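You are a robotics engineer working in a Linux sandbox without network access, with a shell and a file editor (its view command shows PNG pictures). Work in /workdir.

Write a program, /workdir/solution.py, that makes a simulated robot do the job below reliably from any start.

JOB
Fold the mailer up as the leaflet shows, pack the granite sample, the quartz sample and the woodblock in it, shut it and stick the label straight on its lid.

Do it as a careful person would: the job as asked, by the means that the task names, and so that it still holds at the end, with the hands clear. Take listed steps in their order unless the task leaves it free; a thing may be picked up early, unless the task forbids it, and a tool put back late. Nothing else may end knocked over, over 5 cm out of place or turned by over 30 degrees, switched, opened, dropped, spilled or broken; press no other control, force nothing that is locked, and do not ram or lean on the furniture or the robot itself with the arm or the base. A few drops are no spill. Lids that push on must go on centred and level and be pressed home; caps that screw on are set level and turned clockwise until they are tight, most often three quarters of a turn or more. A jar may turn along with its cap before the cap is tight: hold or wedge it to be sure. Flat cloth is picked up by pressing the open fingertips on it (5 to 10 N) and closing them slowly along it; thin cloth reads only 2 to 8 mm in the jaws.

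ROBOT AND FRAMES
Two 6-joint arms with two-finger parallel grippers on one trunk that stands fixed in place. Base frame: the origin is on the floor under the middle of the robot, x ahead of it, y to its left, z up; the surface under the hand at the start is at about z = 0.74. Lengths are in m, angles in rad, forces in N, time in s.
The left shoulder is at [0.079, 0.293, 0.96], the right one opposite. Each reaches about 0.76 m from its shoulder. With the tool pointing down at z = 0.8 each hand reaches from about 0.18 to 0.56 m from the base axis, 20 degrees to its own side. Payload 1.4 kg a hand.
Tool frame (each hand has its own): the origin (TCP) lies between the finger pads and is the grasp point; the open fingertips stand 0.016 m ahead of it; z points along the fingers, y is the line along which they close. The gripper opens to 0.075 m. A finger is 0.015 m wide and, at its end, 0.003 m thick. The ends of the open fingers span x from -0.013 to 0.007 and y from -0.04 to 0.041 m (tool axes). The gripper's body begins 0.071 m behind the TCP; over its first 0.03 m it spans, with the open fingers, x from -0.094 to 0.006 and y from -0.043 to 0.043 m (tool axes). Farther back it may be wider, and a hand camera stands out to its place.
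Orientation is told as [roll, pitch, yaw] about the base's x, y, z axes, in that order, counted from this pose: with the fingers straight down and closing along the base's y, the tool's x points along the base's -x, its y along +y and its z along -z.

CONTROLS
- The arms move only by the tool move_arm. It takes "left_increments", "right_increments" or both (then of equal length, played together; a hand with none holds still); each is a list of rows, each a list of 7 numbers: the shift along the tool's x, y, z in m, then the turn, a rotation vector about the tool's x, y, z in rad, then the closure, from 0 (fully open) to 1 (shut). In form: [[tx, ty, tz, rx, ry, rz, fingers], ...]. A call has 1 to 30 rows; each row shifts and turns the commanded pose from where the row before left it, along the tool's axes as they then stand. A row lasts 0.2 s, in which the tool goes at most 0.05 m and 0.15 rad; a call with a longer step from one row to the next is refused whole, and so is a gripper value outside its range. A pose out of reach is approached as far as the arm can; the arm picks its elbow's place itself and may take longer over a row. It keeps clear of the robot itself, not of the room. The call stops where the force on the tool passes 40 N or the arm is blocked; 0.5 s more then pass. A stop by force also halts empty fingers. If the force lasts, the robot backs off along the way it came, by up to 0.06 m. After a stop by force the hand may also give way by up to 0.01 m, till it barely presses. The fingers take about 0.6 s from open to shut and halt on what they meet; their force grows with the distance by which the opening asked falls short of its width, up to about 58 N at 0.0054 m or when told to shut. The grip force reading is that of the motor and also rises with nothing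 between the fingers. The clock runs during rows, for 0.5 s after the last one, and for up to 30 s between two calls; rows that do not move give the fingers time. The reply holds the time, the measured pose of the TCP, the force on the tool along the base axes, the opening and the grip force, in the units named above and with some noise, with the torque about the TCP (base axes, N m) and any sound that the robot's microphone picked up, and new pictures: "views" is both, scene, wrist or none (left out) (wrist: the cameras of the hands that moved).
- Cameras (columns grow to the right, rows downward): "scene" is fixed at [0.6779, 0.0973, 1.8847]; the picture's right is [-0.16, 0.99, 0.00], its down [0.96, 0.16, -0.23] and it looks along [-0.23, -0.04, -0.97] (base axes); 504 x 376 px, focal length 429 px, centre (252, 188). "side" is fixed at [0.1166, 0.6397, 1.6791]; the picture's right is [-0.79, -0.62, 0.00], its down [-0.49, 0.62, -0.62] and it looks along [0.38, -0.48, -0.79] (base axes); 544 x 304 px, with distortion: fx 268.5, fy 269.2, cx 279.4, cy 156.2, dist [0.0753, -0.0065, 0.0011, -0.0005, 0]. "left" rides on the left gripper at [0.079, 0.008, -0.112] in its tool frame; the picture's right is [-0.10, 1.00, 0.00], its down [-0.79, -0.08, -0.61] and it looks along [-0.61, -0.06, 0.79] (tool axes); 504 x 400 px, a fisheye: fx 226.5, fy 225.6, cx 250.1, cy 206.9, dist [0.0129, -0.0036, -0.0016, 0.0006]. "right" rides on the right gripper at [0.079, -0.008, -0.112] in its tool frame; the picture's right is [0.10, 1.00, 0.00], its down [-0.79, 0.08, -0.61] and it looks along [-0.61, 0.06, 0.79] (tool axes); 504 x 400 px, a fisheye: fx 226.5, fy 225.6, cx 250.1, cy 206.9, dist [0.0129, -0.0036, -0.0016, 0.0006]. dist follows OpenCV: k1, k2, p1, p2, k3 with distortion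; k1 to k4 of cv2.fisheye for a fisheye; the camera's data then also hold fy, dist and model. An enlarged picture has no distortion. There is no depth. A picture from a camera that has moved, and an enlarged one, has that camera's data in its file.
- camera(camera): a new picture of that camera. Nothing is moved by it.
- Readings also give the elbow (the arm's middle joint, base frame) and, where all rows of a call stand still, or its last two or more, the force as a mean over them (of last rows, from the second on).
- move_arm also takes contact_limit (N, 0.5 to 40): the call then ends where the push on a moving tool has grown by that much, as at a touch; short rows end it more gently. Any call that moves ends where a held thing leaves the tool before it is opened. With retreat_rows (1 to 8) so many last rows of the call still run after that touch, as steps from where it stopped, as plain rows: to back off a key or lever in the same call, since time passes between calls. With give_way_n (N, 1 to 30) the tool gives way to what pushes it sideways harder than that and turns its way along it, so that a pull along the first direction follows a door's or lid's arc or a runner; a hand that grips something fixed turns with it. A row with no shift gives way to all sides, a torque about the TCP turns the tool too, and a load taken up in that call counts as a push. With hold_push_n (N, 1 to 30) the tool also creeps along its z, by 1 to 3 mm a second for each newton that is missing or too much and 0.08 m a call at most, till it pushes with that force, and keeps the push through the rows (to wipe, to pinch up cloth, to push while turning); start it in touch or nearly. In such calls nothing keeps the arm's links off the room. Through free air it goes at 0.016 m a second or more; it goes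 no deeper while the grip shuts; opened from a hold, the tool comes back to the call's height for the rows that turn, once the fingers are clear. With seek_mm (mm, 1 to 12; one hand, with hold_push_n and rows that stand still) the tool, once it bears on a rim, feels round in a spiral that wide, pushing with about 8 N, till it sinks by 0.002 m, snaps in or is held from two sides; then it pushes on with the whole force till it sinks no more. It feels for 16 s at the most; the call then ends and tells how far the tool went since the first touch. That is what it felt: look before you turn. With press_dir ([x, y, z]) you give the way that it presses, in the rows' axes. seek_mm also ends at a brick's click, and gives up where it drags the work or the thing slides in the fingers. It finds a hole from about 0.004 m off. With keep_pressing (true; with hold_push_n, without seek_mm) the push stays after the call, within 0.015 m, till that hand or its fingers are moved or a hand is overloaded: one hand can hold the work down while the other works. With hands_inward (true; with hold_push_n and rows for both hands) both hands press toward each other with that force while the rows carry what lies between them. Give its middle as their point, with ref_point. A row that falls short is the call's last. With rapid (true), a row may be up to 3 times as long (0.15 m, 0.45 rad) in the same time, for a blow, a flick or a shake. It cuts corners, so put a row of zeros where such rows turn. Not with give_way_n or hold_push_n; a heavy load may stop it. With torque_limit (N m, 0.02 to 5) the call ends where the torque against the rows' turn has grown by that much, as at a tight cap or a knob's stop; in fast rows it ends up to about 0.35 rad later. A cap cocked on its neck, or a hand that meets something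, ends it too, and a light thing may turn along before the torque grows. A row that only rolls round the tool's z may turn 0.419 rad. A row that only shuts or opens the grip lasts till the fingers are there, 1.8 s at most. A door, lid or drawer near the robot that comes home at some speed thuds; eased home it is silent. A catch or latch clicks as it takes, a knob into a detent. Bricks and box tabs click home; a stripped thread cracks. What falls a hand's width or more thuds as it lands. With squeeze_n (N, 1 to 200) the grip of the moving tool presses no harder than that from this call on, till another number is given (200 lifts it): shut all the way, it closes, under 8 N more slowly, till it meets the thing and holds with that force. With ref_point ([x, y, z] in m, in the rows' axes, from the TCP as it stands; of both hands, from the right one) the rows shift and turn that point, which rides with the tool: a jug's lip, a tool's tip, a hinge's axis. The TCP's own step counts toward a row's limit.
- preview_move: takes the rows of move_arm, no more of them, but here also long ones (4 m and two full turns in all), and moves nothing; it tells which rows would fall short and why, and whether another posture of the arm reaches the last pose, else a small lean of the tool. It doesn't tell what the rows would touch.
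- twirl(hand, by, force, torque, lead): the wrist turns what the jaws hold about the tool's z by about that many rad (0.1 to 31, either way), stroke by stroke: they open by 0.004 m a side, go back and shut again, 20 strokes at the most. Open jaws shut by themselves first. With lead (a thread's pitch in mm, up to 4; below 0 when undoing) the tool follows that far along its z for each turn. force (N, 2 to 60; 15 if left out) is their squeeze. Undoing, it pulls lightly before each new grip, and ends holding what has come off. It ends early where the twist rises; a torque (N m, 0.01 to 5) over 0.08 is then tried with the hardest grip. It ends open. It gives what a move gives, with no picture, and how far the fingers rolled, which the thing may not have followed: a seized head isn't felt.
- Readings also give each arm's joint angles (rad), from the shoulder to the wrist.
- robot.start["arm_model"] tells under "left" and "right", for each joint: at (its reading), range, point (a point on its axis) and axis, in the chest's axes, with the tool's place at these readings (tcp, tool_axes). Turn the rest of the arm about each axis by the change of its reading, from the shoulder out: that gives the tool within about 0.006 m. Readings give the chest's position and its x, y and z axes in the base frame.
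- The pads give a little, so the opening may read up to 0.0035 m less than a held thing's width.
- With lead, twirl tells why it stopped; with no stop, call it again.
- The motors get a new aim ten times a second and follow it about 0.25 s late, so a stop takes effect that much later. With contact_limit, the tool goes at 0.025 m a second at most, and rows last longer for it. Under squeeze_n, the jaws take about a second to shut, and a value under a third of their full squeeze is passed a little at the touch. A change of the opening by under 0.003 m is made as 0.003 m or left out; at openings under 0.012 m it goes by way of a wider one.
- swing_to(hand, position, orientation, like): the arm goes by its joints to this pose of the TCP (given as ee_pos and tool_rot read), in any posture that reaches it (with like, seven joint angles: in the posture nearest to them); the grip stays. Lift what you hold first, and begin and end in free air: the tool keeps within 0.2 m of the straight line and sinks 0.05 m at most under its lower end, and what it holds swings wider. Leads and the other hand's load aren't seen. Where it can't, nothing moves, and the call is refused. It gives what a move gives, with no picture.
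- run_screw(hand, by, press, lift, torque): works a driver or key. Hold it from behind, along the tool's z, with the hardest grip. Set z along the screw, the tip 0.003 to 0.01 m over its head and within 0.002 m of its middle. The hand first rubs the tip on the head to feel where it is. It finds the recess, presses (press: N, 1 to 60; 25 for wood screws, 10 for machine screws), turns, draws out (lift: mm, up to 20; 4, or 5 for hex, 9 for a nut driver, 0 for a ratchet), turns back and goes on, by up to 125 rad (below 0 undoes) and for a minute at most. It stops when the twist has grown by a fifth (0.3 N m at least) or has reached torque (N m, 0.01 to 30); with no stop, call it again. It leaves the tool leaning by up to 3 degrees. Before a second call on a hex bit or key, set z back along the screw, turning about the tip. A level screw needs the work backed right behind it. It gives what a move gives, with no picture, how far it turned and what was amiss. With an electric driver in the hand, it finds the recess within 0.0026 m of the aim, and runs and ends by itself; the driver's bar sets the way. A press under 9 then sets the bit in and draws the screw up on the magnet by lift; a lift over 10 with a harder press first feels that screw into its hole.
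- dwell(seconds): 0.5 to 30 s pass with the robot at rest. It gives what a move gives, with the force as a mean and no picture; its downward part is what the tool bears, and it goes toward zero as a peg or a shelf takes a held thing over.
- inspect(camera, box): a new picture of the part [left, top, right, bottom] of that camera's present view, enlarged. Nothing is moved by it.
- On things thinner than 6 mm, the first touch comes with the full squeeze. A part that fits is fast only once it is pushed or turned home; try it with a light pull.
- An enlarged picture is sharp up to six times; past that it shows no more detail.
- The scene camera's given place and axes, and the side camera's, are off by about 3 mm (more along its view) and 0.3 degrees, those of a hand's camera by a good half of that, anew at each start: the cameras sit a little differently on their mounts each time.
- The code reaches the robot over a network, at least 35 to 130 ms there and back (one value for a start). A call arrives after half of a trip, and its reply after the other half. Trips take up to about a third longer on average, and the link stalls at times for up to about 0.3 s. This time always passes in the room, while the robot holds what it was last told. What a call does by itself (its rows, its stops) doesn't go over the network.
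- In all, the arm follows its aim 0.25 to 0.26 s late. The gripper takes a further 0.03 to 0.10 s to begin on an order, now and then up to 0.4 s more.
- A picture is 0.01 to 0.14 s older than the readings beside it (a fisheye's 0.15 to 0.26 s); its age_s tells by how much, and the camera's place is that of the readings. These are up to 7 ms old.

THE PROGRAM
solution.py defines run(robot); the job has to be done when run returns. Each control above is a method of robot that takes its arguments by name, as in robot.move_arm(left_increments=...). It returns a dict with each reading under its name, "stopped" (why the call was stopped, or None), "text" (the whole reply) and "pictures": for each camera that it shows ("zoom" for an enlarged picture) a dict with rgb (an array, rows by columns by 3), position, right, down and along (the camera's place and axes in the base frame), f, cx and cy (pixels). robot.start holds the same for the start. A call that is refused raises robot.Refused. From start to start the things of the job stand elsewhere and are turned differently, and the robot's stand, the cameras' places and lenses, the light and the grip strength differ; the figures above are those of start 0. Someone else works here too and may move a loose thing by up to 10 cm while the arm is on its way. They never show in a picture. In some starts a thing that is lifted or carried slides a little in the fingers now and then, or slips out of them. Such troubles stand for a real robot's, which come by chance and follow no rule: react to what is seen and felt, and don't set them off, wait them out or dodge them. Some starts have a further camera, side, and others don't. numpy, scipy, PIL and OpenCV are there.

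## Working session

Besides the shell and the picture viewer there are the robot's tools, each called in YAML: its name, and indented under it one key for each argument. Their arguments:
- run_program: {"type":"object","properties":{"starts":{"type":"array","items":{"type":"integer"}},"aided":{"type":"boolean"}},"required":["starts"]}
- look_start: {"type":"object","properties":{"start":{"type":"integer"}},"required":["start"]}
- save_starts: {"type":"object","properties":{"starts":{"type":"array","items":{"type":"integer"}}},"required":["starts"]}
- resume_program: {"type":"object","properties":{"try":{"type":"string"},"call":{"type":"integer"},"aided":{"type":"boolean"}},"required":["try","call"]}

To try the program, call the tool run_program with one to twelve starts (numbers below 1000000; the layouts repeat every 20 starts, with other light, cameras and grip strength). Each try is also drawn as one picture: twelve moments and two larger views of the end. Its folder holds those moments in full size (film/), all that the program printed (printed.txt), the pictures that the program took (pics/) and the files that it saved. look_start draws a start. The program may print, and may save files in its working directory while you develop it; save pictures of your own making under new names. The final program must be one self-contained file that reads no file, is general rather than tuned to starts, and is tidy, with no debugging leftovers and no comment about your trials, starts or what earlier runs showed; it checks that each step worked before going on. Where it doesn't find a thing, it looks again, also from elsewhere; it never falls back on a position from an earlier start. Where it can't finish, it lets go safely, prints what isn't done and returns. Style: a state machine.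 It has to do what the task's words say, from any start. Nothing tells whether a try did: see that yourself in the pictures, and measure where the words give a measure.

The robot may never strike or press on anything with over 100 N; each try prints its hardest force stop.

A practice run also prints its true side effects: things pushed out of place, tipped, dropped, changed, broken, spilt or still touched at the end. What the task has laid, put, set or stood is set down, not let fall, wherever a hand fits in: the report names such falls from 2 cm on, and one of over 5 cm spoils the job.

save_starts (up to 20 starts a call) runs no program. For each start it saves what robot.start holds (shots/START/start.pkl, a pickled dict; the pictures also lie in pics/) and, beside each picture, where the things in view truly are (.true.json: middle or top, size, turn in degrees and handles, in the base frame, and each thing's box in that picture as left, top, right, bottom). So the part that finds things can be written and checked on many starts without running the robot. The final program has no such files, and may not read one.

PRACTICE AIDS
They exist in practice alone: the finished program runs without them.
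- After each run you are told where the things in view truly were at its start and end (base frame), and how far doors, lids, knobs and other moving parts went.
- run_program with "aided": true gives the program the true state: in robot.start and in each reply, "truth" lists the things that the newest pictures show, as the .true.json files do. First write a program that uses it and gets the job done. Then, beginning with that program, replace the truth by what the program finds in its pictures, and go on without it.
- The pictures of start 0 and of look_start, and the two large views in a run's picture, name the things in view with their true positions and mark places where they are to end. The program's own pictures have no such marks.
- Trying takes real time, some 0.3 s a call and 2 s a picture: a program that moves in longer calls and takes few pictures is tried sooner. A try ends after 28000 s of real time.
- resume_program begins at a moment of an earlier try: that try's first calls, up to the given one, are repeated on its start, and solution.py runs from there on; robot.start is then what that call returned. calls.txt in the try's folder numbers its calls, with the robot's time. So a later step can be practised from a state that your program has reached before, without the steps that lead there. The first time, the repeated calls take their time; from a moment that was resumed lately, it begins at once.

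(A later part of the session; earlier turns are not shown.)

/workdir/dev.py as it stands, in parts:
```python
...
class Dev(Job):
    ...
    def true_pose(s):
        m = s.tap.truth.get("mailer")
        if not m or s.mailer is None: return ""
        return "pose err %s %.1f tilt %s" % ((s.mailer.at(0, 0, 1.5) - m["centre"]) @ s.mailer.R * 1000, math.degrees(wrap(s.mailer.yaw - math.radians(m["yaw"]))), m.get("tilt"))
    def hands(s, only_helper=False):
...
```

```bash
cd /workdir; for s in 143 145 146 150 152 154 155 156 157 158; do echo "-- $s"; awk '/^== shut/{p=1} /^== take_label/{p=0} p' runs/065_start$s/log.txt | sed -E 's/(lfe|rfe|lbe|rbe|lo|ro|lt|rt|li|ri|fron|back)=[-0-9]+ //g; s/pose err//; s/tilt 0$//; s/  */ /g; s/\[ /[/g' | cut -c1-150 | grep -v "^over" | head -$([ $s = 146 ] && echo 30 || echo 16); done
```

```text
-- 143
== shut #362 t775
 look #364 right n=168 lid -1/-2 tuck 60/56 lt 90/80 li 90/99 rt 90/81 [-2.8 -0.5 1.3] 1.9 
pushed 114 #370 t787 r [36 16 165] d[0 -3 -3] F[0 2 -3] w62.6/1 | lid=1 tuck=116 lw=94 rw=98 | [-2.8 -0.5 1.3] 1.9 
swung #373 t792 r [36 14 162] d[0 2 1] F[0 2 -3] w62.7/1 | lid=-0 tuck=116 lw=94 rw=98 | [-2.8 -0.5 1.3] 1.9 
gripped 6 #376 t794 r [36 34 148] d[-1 -3 2] F[0 -2 -4] w51.0/6 | lid=6 tuck=116 lw=94 rw=98 | [-2.8 -0.5 1.3] 1.9 
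drawn 14 to 11, 0.0 #379 t796 r [36 20 143] d[-3 3 5] F[2 -4 -5] w50.9/6 | lid=10 tuck=116 lw=94 rw=98 | [-2.8 -0.5 1.3] 1.9 
drawn 24 to 22, 0.1 #381 t797 r [36 7 135] d[-3 2 5] F[1 -1 -6] w50.9/6 | lid=20 tuck=116 lw=94 rw=98 | [-2.8 -0.5 1.3] 1.9 
drawn 34 to 32, 0.3 #383 t798 r [36 -4 125] d[-3 1 5] F[0 0 -6] w50.8/5 | lid=31 tuck=116 lw=94 rw=98 | [-2.8 -0.5 1.3] 1.9 
drawn 44 to 45, 0.3 #386 t800 r [36 -14 113] d[-1 -2 1] F[-1 1 -4] w47.7/7 | lid=45 tuck=116 lw=94 rw=98 | [-2.8 -0.5 1.3] 1.9 
drawn 54 to 56, 0.1 #388 t802 r [36 -21 99] d[-1 -4 -1] F[0 2 -4] w46.7/5 | lid=57 tuck=116 rw=98 | [-2.8 -0.5 1.3] 1.9 
drawn 62 to 63, -0.3 #390 t804 r [36 -25 89] d[-1 -1 -1] F[1 0 -3] w46.1/4 | lid=66 tuck=116 rw=98 | [-2.8 -1.5 1.3] 0.9 
drawn 70 to 67, -0.6 #393 t806 r [36 -28 77] d[-1 4 3] F[0 2 -4] w42.8/8 | lid=72 tuck=116 rw=98 | [-2.2 -7.5 1.3] -0.1 
opened #396 t810 r [36 -32 83] d[3 -3 -8] F[0 1 -2] w48.8/1 | lid=85 tuck=94 rw=98 | [-3.8 -1.4 1.3] 1.9 
pressed #399 t812 r [36 -36 68] d[3 2 0] F[-2 1 -11] w48.7/0 | lid=91 tuck=88 rw=98 | [-3.8 -1.4 1.3] 1.9 
 look #402 right n=219 lt 90/80 li 90/99 rt 90/81 ri 90/98 [-3.5 1.9 1.8] -0.2 
shut 135 25 #404 t816 r [131 -49 130] d[1 -1 -2] F[1 -1 0] w48.7/0 | lw=94 rw=98 | [-3.5 1.9 1.8] -0.2 
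-- 145
== shut #411 t912
 look #413 right n=192 lid -0/-1 tuck 60/56 lt 90/85 li 90/94 rt 90/80 [0.2 2.2 0.8] -0.2 
pushed 55 #419 t923 r [36 16 164] d[1 -5 -3] F[-1 3 -3] w62.4/1 | tuck=115 lw=96 rw=94 | [0.2 2.2 0.8] -0.2 
pushed 119 #427 t936 r [36 24 167] d[1 0 -3] F[-1 2 -3] w61.3/1 | lid=2 tuck=119 lw=96 rw=94 | [0.2 2.2 0.8] -0.2 
swung #430 t941 r [36 19 165] d[0 6 -2] F[1 0 -4] w61.5/0 | lid=3 tuck=120 lw=96 rw=94 | [0.2 2.2 0.8] -0.2 
gripped 6 #433 t944 r [36 33 148] d[1 0 -2] F[1 -4 -4] w36.8/3 | lid=7 tuck=130 lw=96 rw=94 | [0.3 3.2 0.8] 0.8 
drawn 15 to 13, 0.0 #436 t945 r [36 19 142] d[1 4 1] F[0 -3 -4] w37.0/3 | lid=13 tuck=129 lw=96 rw=94 | [0.3 3.2 0.8] 0.8 
drawn 25 to 23, 0.1 #438 t947 r [36 6 134] d[1 4 3] F[0 -1 -5] w37.0/3 | lid=23 tuck=129 lw=96 rw=94 | [0.3 3.2 0.8] 0.8 
drawn 35 to 33, 0.2 #440 t948 r [36 -5 124] d[0 2 4] F[0 0 -5] w37.0/3 | lid=33 tuck=129 lw=96 rw=94 | [0.3 3.2 0.8] 0.8 
drawn 45 to 43, 0.3 #444 t953 r [36 -15 112] d[1 1 5] F[-1 0 -6] w37.0/3 | lid=45 tuck=129 lw=96 rw=94 | [0.3 3.2 0.8] 0.8 
drawn 55 to 59, 0.4 #447 t957 r [36 -22 98] d[3 -6 -4] F[-2 2 -4] w37.1/4 | lid=63 tuck=126 rw=94 | [0.3 3.2 0.8] 0.8 
drawn 62 to 66, -0.2 #450 t962 r [36 -25 89] d[2 -6 -5] F[1 1 -1] w37.0/3 | lid=71 tuck=125 rw=94 | [0.2 2.2 0.8] 0.8 
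opened #453 t965 r [36 -32 83] d[4 -2 -5] F[0 -1 -2] w49.8/0 | lid=83 tuck=96 rw=94 | [0.3 3.2 0.8] 0.8 
pressed #456 t968 r [36 -36 68] d[4 1 -1] F[-2 0 -11] w49.7/0 | lid=91 tuck=88 rw=94 | [0.3 3.2 0.8] 0.8 
 look #459 right n=190 lt 90/85 li 90/94 rt 90/80 ri 90/99 [-2.5 1.4 0.1] -0.3 
shut 142 60 #461 t972 r [134 -46 131] d[2 -4 -2] F[0 -1 0] w49.7/0 | lw=96 rw=94 | [-2.5 1.4 0.1] -0.3 
-- 146
== shut #444 t917
 look #446 right n=126 lid -1/-1 tuck 60/55 lt 90/81 li 90/98 rt 90/85 [0.7 2.5 1.6] 0.1 
pushed 114 #452 t930 r [36 21 165] d[0 -3 0] F[-2 3 -4] w62.3/0 | lid=4 tuck=116 lw=94 rw=98 | [-0.3 2.5 1.6] 0.1 
swung #455 t934 r [36 14 162] d[6 1 -19] F[0 -2 -3] w62.3/2 | lid=-1 tuck=111 lw=94 rw=98 | [-0.3 2.5 1.6] 0.1 
gripped 5 #458 t937 r [36 34 148] d[-4 -3 6] F[0 0 -5] w41.6/7 | lid=10 tuck=116 lw=94 rw=98 | [-0.3 2.5 1.6] 0.1 
 TEXT #460 stopped in row 5 (right hand): the held thing left the tool; the commanded pose is now the measured one
drawn 14 to 24, 0.0 #463 t942 r [36 20 143] d[-6 -22 6] F[1 4 -5] w37.2/1 | lid=40 tuck=71 lw=94 rw=98 | [4.7 1.5 1.6] 0.1 
drawn 24 to 36, -1.0 #466 t944 r [36 7 135] d[-2 -19 -7] F[2 0 -2] w37.2/1 | lid=55 tuck=71 lw=94 rw=98 | [1.7 -4.5 1.6] -2.9 
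drawn 34 to 47, -1.0 #468 t946 r [36 -4 125] d[0 -16 -12] F[2 0 -2] w37.2/1 | lid=65 tuck=71 rw=98 | [1.7 -5.5 1.6] -2.9 
drawn 44 to 57, -1.0 #471 t947 r [36 -14 113] d[4 -15 -15] F[2 1 -2] w37.2/1 | lid=72 tuck=71 rw=97 | [1.7 -5.5 1.6] -2.9 
drawn 54 to 67, -1.0 #474 t949 r [36 -21 99] d[10 -10 -17] F[0 1 -1] w37.2/0 | lid=76 tuck=73 rw=97 | [1.7 -9.5 1.6] -4.9 
TROUBLE the tuck flap has slipped out of the jaws
failed #477 t955 r [36 -1 240] d[1 -1 -4] F[-1 2 2] w71.9/0 | lid=45 tuck=68 lw=94 rw=97 | [1.7 -9.5 1.6] -4.9 
 look #484 None n=223 tuck -1/68 lt 90/81 li 90/98 [2.9 0.8 1.6] -0.1 
== shut #484 t965
 look #486 right n=303 lid 47/45 tuck 67/68 rt 90/85 ri 90/94 [-0.5 1.3 1.6] 0.3 
TROUBLE the lid hangs too low for its flap to be tucked in
failed #487 t971 r [133 -12 235] d[-1 0 0] F[0 1 0] w74.8/0 | lid=45 tuck=68 lw=94 rw=97 | [-0.5 1.3 1.6] 0.3 
 look #493 None n=228 lt 90/81 li 90/98 [1.8 1.4 1.4] 0.1 
== shut #493 t980
 look #496 right n=271 lid 48/45 tuck 67/68 lt 90/81 li 90/98 rt 90/85 [-0.5 1.3 1.4] 0.4 
TROUBLE the lid hangs too low for its flap to be tucked in
failed #497 t989 r [132 -11 235] d[2 -1 -1] F[0 0 0] w74.8/0 | lid=45 tuck=68 lw=94 rw=97 | [-0.5 1.3 1.4] 0.4 
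 look #503 None n=232 tuck 88/68 lt 90/81 li 90/98 [2.4 1.2 1.3] 0.2 
== shut #503 t998
 look #505 right n=267 lid 47/45 tuck 67/68 rt 90/85 ri 90/94 [-1. 1.3 1.3] 0.4 
TROUBLE the lid hangs too low for its flap to be tucked in
failed #506 t1005 r [133 -11 235] d[-2 -1 0] F[0 1 0] w74.8/0 | lid=45 tuck=68 lw=94 rw=97 | [-1. 1.3 1.3] 0.4 
 look #512 None n=232 tuck 88/68 lt 90/81 li 90/98 [2.4 1.2 1.2] 0.2 
-- 150
== shut #426 t898
 look #430 right n=151 lid 0/-1 tuck 60/55 lt 90/82 li 90/97 rt 90/83 [-2.8 3.6 0.7] 0.3 
pushed 115 #436 t912 r [36 14 163] d[-1 -3 -1] F[0 2 -3] w62.4/0 | lid=4 tuck=115 lw=94 rw=96 | [-2.8 3.6 0.7] 0.3 
swung #439 t916 r [36 11 160] d[-1 5 -1] F[-1 2 -2] w62.4/0 | lid=4 tuck=119 lw=94 rw=96 | [-2.8 3.6 0.7] 0.3 
 TEXT #441 stopped in row 8 (right hand): the held thing left the tool; the commanded pose is now the measured one
gripped 8 #444 t922 r [36 31 147] d[1 0 -5] F[0 1 0] w37.7/3 | lid=5 tuck=135 lw=94 rw=96 | [-3.8 6.6 0.7] 1.3 
drawn 16 to 15, 0.0 #448 t924 r [36 17 141] d[0 4 -2] F[0 0 -3] w37.7/3 | lid=11 tuck=135 lw=94 rw=96 | [-3.8 6.6 0.7] 1.3 
drawn 26 to 23, -0.0 #450 t926 r [36 5 133] d[0 6 1] F[0 -2 -4] w37.7/2 | lid=21 tuck=135 lw=94 rw=96 | [-3.8 6.6 0.7] 1.3 
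drawn 36 to 32, 0.2 #452 t927 r [36 -6 123] d[0 6 3] F[-1 -2 -5] w37.7/3 | lid=31 tuck=135 lw=94 rw=96 | [-3.8 6.6 0.7] 1.3 
drawn 46 to 43, 0.5 #456 t932 r [36 -15 110] d[0 4 4] F[-1 0 -5] w37.7/3 | lid=42 tuck=135 lw=94 rw=96 | [-3.8 6.6 0.7] 1.3 
drawn 56 to 55, 0.7 #459 t936 r [36 -22 97] d[-1 0 3] F[1 0 -4] w37.7/3 | lid=56 tuck=134 rw=96 | [-3.8 6.6 0.7] 1.3 
drawn 62 to 64, 0.7 #462 t940 r [36 -25 89] d[2 -1 -3] F[-1 0 -4] w37.9/3 | lid=68 tuck=132 rw=96 | [-3.8 6.6 0.7] 1.3 
drawn 70 to 72, 0.2 #465 t942 r [36 -28 77] d[3 -1 -4] F[0 0 -3] w37.7/4 | lid=77 tuck=132 rw=96 | [-3.8 6.6 0.7] 1.3 
opened #468 t945 r [36 -32 83] d[2 -3 -6] F[0 1 -1] w49.9/0 | lid=84 tuck=96 rw=96 | [-3.8 7.6 0.7] 2.3 
pressed #471 t948 r [36 -36 68] d[0 0 0] F[-1 1 -11] w49.9/0 | lid=91 tuck=89 rw=96 | [-3.8 7.6 0.7] 2.3 
 look #474 right n=180 lt 90/82 li 90/97 rt 90/83 ri 90/96 [-4.1 5.1 0.9] 0.3 
-- 152
== shut #393 t822
 look #397 right n=258 lid -0/-1 tuck 60/55 lt 90/81 li 90/98 rt 90/81 [-1.9 4.8 1.3] -0.2 
pushed 110 #403 t834 r [36 13 164] d[1 0 4] F[-1 3 -4] w62.1/1 | lid=6 tuck=110 lw=95 rw=96 | [-1.9 4.8 1.3] -0.2 
swung #406 t839 r [36 12 161] d[0 4 4] F[0 5 -3] w62.1/1 | lid=6 tuck=116 lw=95 rw=96 | [-1.9 4.8 1.3] -0.2 
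gripped 7 #409 t841 r [36 32 148] d[0 -2 2] F[0 -2 -4] w37.4/2 | lid=9 tuck=126 lw=95 rw=95 | [-1.8 5.8 1.3] -0.2 
drawn 15 to 13, 0.0 #412 t842 r [36 18 142] d[-1 2 5] F[0 -2 -5] w37.4/2 | lid=15 tuck=126 lw=95 rw=95 | [-1.8 5.8 1.3] -0.2 
drawn 25 to 23, 0.0 #414 t844 r [36 6 134] d[-1 1 6] F[0 -1 -6] w37.4/2 | lid=25 tuck=126 lw=95 rw=95 | [-1.8 5.8 1.3] -0.2 
drawn 35 to 33, 0.1 #416 t845 r [36 -6 123] d[-1 -1 6] F[0 0 -6] w37.7/4 | lid=35 tuck=126 lw=95 rw=95 | [-1.8 5.8 1.3] -0.2 
drawn 45 to 43, 0.2 #420 t850 r [36 -15 111] d[0 -2 6] F[-2 2 -8] w37.7/3 | lid=46 tuck=126 lw=95 rw=95 | [-1.8 5.8 1.3] -0.2 
drawn 55 to 57, 0.3 #423 t853 r [36 -22 98] d[1 -5 0] F[0 3 -5] w37.7/3 | lid=60 tuck=126 rw=95 | [-1.9 4.8 1.3] -0.2 
drawn 62 to 64, -0.1 #426 t857 r [36 -25 89] d[1 -3 -3] F[0 2 -4] w37.7/3 | lid=70 tuck=124 rw=95 | [-1.2 2.7 1.3] -0.2 
drawn 70 to 72, -0.6 #429 t858 r [36 -28 77] d[2 -2 -2] F[-2 3 -5] w37.4/2 | lid=78 tuck=124 rw=95 | [-1.3 1.7 1.3] -0.2 
opened #432 t861 r [36 -32 83] d[4 0 -5] F[0 -1 -1] w50.2/0 | lid=84 tuck=95 rw=95 | [-1.2 2.7 1.3] 0.8 
pressed #435 t864 r [36 -36 68] d[2 4 1] F[-1 0 -12] w50.2/0 | lid=91 tuck=88 rw=95 | [-1.2 2.7 1.3] 0.8 
 look #438 right n=231 lt 90/81 li 90/98 rt 90/80 ri 90/99 [-2.7 3.5 1.5] -0.1 
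shut 126 65 #440 t867 r [132 -49 130] d[3 -1 -1] F[1 -1 0] w50.2/0 | lw=95 rw=95 | [-2.7 3.5 1.5] -0.1 
-- 154
== shut #476 t972
 look #480 right n=152 lid -2/-4 tuck 60/57 lt 90/80 li 90/99 rt 90/82 rw 95/98 [-2.9 9.1 -0. ] -2.8 
pushed 111 #486 t986 r [36 15 165] d[1 2 3] F[-1 1 -4] w62.4/1 | lid=4 tuck=113 lw=94 rw=98 | [-2.9 9.1 -0. ] -2.8 
swung #489 t991 r [36 14 162] d[1 3 5] F[-1 5 -3] w62.4/1 | lid=5 tuck=116 lw=94 rw=98 | [-2.9 9.1 -0. ] -2.8 
gripped 9 #492 t993 r [36 35 148] d[0 -10 4] F[0 0 -4] w40.6/6 | lid=10 tuck=116 lw=94 rw=98 | [-2.9 9.1 -0. ] -2.8 
drawn 14 to 15, 0.0 #495 t995 r [36 20 143] d[0 -5 8] F[0 0 -7] w40.6/6 | lid=15 tuck=116 lw=94 rw=98 | [-2.9 9.1 -0. ] -2.8 
drawn 24 to 25, -0.3 #497 t996 r [36 7 135] d[1 -6 7] F[-1 0 -6] w40.6/5 | lid=25 tuck=116 lw=94 rw=98 | [-2.9 9.1 -0. ] -2.8 
drawn 34 to 34, -0.6 #499 t998 r [36 -4 125] d[3 -7 7] F[-3 2 -8] w40.6/4 | lid=35 tuck=116 lw=94 rw=98 | [-2.9 9.1 -0. ] -2.8 
drawn 44 to 45, -0.8 #502 t1000 r [36 -14 113] d[1 -4 1] F[0 3 -4] w38.3/12 | lid=51 tuck=116 lw=94 rw=98 | [1.9 -0. -0. ] -3.8 
 TEXT #504 stopped in row 4 (right hand): the held thing left the tool; the commanded pose is now the measured one
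drawn 54 to 51, -1.0 #507 t1007 r [36 -21 100] d[-1 2 5] F[-1 2 -4] w38.3/2 | lid=60 tuck=101 lw=94 rw=98 | [5.7 -12.1 -0. ] -4.8 
drawn 62 to 49, -0.8 #511 t1012 r [36 -25 89] d[-5 10 16] F[-2 3 -7] w38.3/3 | lid=61 tuck=102 lw=94 rw=98 | [8.6 -18.2 -0. ] -4.8 
drawn 70 to 48, 0.4 #514 t1014 r [36 -28 77] d[-8 16 28] F[-2 2 -9] w38.9/5 | lid=60 tuck=106 lw=94 rw=98 | [11.5 -23.2 -0. ] -4.8 
 TEXT #516 stopped in row 4 (right hand): the held thing left the tool; the commanded pose is now the measured one
drawn 72 to 83, 2.5 #519 t1018 r [36 -28 74] d[10 -10 -17] F[2 0 -6] w38.0/2 | lid=91 tuck=88 rw=98 | [-0.4 -17. -0. ] -4.8 
opened #522 t1022 r [36 -32 83] d[12 -9 -17] F[0 -1 -2] w50.5/0 | lid=91 tuck=88 rw=98 | [-1.3 -13. -0. ] -2.8 
-- 155
== shut #477 t987
 look #479 right n=252 lid -2/-3 tuck 60/57 lt 90/82 li 90/98 [-3.7 4.3 1.1] 0.3 
pushed 114 #485 t998 r [36 18 165] d[1 -3 0] F[-1 3 -3] w62.2/0 | lid=4 tuck=115 lw=94 rw=97 | [-3.7 4.3 1.1] 0.3 
swung #488 t1003 r [36 14 162] d[0 5 2] F[-1 1 -3] w62.2/1 | lid=3 tuck=117 lw=94 rw=96 | [-3.7 4.3 1.1] 0.3 
gripped 7 #491 t1005 r [36 35 148] d[-1 -4 -1] F[0 0 -2] w38.0/3 | lid=7 tuck=128 lw=94 rw=95 | [-3.7 5.3 1.1] 0.3 
drawn 14 to 11, 0.0 #494 t1007 r [36 20 143] d[-2 4 4] F[2 -4 -5] w37.9/3 | lid=12 tuck=128 lw=94 rw=95 | [-3.7 5.3 1.1] 0.3 
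drawn 24 to 21, 0.2 #496 t1008 r [36 7 135] d[-2 3 4] F[0 -2 -4] w37.9/3 | lid=22 tuck=128 lw=94 rw=95 | [-3.7 5.3 1.1] 0.3 
drawn 34 to 31, 0.3 #498 t1010 r [36 -4 125] d[-2 2 6] F[-1 0 -7] w38.0/3 | lid=32 tuck=128 lw=94 rw=95 | [-3.7 5.3 1.1] 0.3 
drawn 44 to 42, 0.5 #501 t1012 r [36 -14 113] d[-2 -1 5] F[-1 1 -6] w38.0/2 | lid=43 tuck=128 lw=94 rw=95 | [-3.7 5.3 1.1] 0.3 
drawn 54 to 57, 0.6 #504 t1016 r [36 -21 100] d[0 -6 -2] F[1 1 -4] w38.0/3 | lid=60 tuck=125 rw=95 | [-3.7 5.3 1.1] 0.3 
drawn 62 to 65, 0.1 #507 t1020 r [36 -25 89] d[-1 -6 -4] F[2 2 -4] w38.0/4 | lid=71 tuck=124 rw=95 | [-3.7 5.3 1.1] 0.3 
drawn 70 to 72, -0.5 #510 t1022 r [36 -28 77] d[0 -3 -2] F[0 2 -4] w37.6/1 | lid=78 tuck=124 rw=95 | [-3.6 1.3 1.1] 0.3 
opened #513 t1026 r [36 -32 83] d[2 2 -3] F[1 -1 -2] w50.2/0 | lid=83 tuck=96 rw=95 | [-4.6 3.3 1.1] 1.3 
pressed #516 t1028 r [36 -36 67] d[2 4 0] F[-1 -1 -10] w50.2/0 | lid=91 tuck=88 rw=95 | [-4.6 3.3 1.1] 1.3 
 look #519 right n=228 lt 90/82 li 90/98 [-4.6 4.3 1. ] -0.2 
shut 135 65 #521 t1032 r [131 -48 130] d[3 -3 0] F[1 -1 0] w50.0/0 | lw=94 rw=95 | [-4.6 4.3 1. ] -0.2 
-- 156
== shut #443 t948
 look #445 right n=214 lid -0/-1 tuck 60/55 lt 90/82 li 90/97 rt 90/84 [-1.8 2.1 0.7] 1.0 
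pushed 114 #451 t961 r [36 11 164] d[-1 2 1] F[-1 1 -3] w61.9/0 | lid=5 tuck=114 lw=94 rw=95 | [-1.8 2.1 0.7] 1.0 
swung #454 t966 r [36 12 161] d[2 8 -4] F[1 0 -3] w61.9/1 | lid=2 tuck=114 lw=94 rw=95 | [-1.8 2.1 0.7] 1.0 
gripped 7 #457 t969 r [36 33 148] d[0 -1 -5] F[0 0 -2] w37.1/3 | lid=7 tuck=135 lw=94 rw=95 | [-2.5 5.2 0.7] 2.0 
drawn 15 to 2, 0.0 #460 t970 r [36 19 142] d[-7 16 22] F[-1 1 -5] w37.4/4 | lid=14 tuck=134 lw=94 rw=95 | [-2.5 5.2 0.7] 2.0 
drawn 25 to 31, 1.4 #462 t972 r [36 6 134] d[2 -7 -6] F[-1 2 -1] w37.4/4 | lid=31 tuck=133 lw=94 rw=95 | [-2.5 5.2 0.7] 2.0 
drawn 35 to 39, 0.5 #464 t974 r [36 -5 124] d[1 -4 -4] F[0 0 -4] w37.1/2 | lid=40 tuck=133 lw=94 rw=95 | [-2.4 6.2 0.7] 2.0 
drawn 45 to 48, -0.2 #468 t978 r [36 -15 111] d[2 -3 -3] F[0 1 -3] w37.1/3 | lid=50 tuck=133 rw=95 | [-2.4 6.2 0.7] 2.0 
drawn 55 to 57, -0.7 #471 t983 r [36 -22 98] d[1 -1 -2] F[0 1 -4] w37.1/2 | lid=61 tuck=133 rw=95 | [-2.4 6.2 0.7] 2.0 
drawn 62 to 63, -1.0 #474 t987 r [36 -25 89] d[1 -2 -1] F[1 2 -3] w37.1/3 | lid=67 tuck=133 rw=95 | [-2.4 6.2 0.7] 2.0 
drawn 70 to 70, -1.0 #477 t989 r [36 -28 77] d[2 2 -1] F[1 0 -2] w37.1/3 | lid=75 tuck=132 rw=95 | [-1.7 3.1 0.7] 2.0 
opened #480 t993 r [36 -32 83] d[3 4 -4] F[-1 0 -3] w50.0/1 | lid=82 tuck=97 rw=95 | [-2.4 6.2 0.7] 3.0 
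pressed #483 t995 r [36 -36 68] d[2 8 1] F[-2 0 -12] w50.0/0 | lid=91 tuck=88 rw=95 | [-2.4 6.2 0.7] 3.0 
 look #488 right n=217 lt 90/82 li 90/97 rt 90/84 ri 90/95 [-3.4 3. 0.7] 0.6 
shut 118 65 #490 t1000 r [133 -41 130] d[4 -2 0] F[0 0 0] w50.0/0 | lw=94 rw=95 | [-3.4 3. 0.7] 0.6 
-- 157
== shut #402 t855
 look #404 right n=105 lid -1/-1 tuck 60/55 lt 90/79 li 90/100 rt 90/84 [-3.9 1. 0.4] 0.4 
pushed 113 #410 t868 r [36 15 164] d[-1 -1 2] F[0 2 -3] w62.2/0 | lid=4 tuck=112 lw=94 rw=96 | [-3.9 1. 0.4] 0.4 
swung #413 t873 r [36 13 161] d[-1 4 0] F[0 2 -2] w62.2/1 | lid=5 tuck=118 lw=94 rw=96 | [-3.9 1. 0.4] 0.4 
gripped 7 #416 t875 r [36 34 148] d[1 -2 -4] F[0 0 -2] w36.8/2 | lid=6 tuck=134 lw=94 rw=96 | [-4.8 4.1 0.4] 1.4 
drawn 14 to 12, 0.0 #419 t877 r [36 19 142] d[0 5 0] F[1 -2 -4] w36.8/3 | lid=11 tuck=134 lw=94 rw=96 | [-4.8 4.1 0.4] 1.4 
drawn 24 to 21, 0.2 #421 t878 r [36 7 134] d[1 6 1] F[-2 -2 -5] w36.8/3 | lid=21 tuck=134 lw=94 rw=96 | [-4.8 4.1 0.4] 1.4 
drawn 34 to 31, 0.4 #423 t880 r [36 -5 124] d[-1 5 3] F[0 -1 -5] w36.8/3 | lid=31 tuck=134 lw=94 rw=96 | [-4.8 4.1 0.4] 1.4 
drawn 44 to 41, 0.6 #426 t881 r [36 -14 112] d[-1 3 5] F[0 0 -5] w36.8/3 | lid=42 tuck=134 lw=94 rw=96 | [-4.8 4.1 0.4] 1.4 
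drawn 54 to 55, 0.8 #429 t886 r [36 -21 99] d[-1 -1 0] F[1 1 -4] w36.8/4 | lid=59 tuck=132 rw=96 | [-4.8 4.1 0.4] 1.4 
drawn 62 to 64, 0.5 #432 t890 r [36 -25 89] d[0 -2 -3] F[1 0 -3] w36.8/4 | lid=69 tuck=132 rw=96 | [-4.8 4.1 0.4] 1.4 
drawn 70 to 72, 0.1 #435 t891 r [36 -28 77] d[0 -2 -3] F[0 2 -4] w36.8/3 | lid=78 tuck=131 rw=96 | [-4.8 4.1 0.4] 1.4 
opened #438 t895 r [36 -32 83] d[3 1 -4] F[0 0 -2] w50.0/1 | lid=83 tuck=96 rw=96 | [-4.8 4.1 0.4] 1.4 
pressed #441 t897 r [36 -36 68] d[2 4 1] F[-1 0 -13] w49.8/0 | lid=91 tuck=88 rw=96 | [-4.8 4.1 0.4] 1.4 
 look #444 right n=189 lt 90/79 li 90/100 rt 90/84 ri 90/96 [-5.3 2.8 0.8] -0.2 
shut 124 20 #446 t901 r [132 -45 130] d[2 -1 -1] F[1 -1 0] w49.8/0 | lw=94 rw=96 | [-5.3 2.8 0.8] -0.2 
-- 158
== shut #437 t924
 look #439 right n=197 lid -1/-4 tuck 60/58 lt 90/80 li 90/99 rt 90/82 rw 95/99 [-1.8 2.4 1.9] 0.8 
pushed 85 #445 t935 r [36 15 164] d[5 5 -14] F[0 0 0] w61.9/0 | lid=-3 tuck=58 lw=95 rw=99 | [-1.8 2.4 1.9] 0.8 
pushed 104 #453 t948 r [36 23 168] d[-2 1 7] F[-1 2 -5] w62.6/1 | lid=5 tuck=104 lw=95 rw=99 | [-1.8 2.4 1.9] 0.8 
swung #456 t952 r [36 19 165] d[-3 5 6] F[0 3 -4] w62.6/0 | lid=6 tuck=108 lw=95 rw=99 | [-1.8 2.4 1.9] 0.8 
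gripped 10 #459 t954 r [36 33 148] d[-4 -10 4] F[0 -1 -4] w37.1/6 | lid=14 tuck=116 lw=95 rw=99 | [-1.8 2.4 1.9] 0.8 
drawn 15 to 16, 0.0 #462 t956 r [36 19 142] d[-4 -5 7] F[0 -1 -6] w36.7/5 | lid=19 tuck=116 lw=95 rw=99 | [-1.8 2.4 1.9] 0.8 
drawn 25 to 26, -0.3 #464 t958 r [36 6 134] d[-5 -6 7] F[0 0 -6] w36.7/6 | lid=29 tuck=116 lw=95 rw=99 | [-1.8 2.4 1.9] 0.8 
drawn 35 to 36, -0.6 #466 t959 r [36 -5 124] d[-4 -7 5] F[-2 2 -7] w36.7/5 | lid=40 tuck=116 lw=95 rw=99 | [-1.8 2.4 1.9] 0.8 
drawn 45 to 45, -0.9 #470 t964 r [36 -14 112] d[-4 -7 5] F[-1 2 -7] w36.7/5 | lid=50 tuck=116 lw=95 rw=99 | [-1.8 2.4 1.9] 0.8 
drawn 55 to 55, -1.0 #473 t968 r [36 -22 98] d[-2 -1 1] F[1 1 -3] w36.4/4 | lid=62 tuck=115 rw=99 | [-3.3 -6.5 1.9] -1.2 
drawn 62 to 62, -1.0 #476 t972 r [36 -25 89] d[-2 -1 0] F[1 2 -4] w36.4/4 | lid=69 tuck=114 rw=99 | [-3.3 -6.5 1.9] -1.2 
drawn 70 to 67, -1.0 #479 t974 r [36 -28 77] d[0 3 5] F[-1 1 -4] w38.9/0 | lid=75 tuck=111 rw=99 | [-2.4 -9.5 1.9] -2.2 
opened #482 t978 r [36 -32 83] d[5 -5 -8] F[-1 0 -2] w50.4/0 | lid=86 tuck=94 rw=99 | [-4.2 -5.4 1.9] -0.2 
pressed #485 t980 r [36 -36 68] d[3 -1 -1] F[-2 0 -13] w50.4/0 | lid=91 tuck=88 rw=99 | [-4.2 -5.4 1.9] -0.2 
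 look #490 right n=182 lt 90/81 li 90/99 rt 90/82 ri 90/98 rw 95/99 [-3.7 2. 1.5] -0.5 
```

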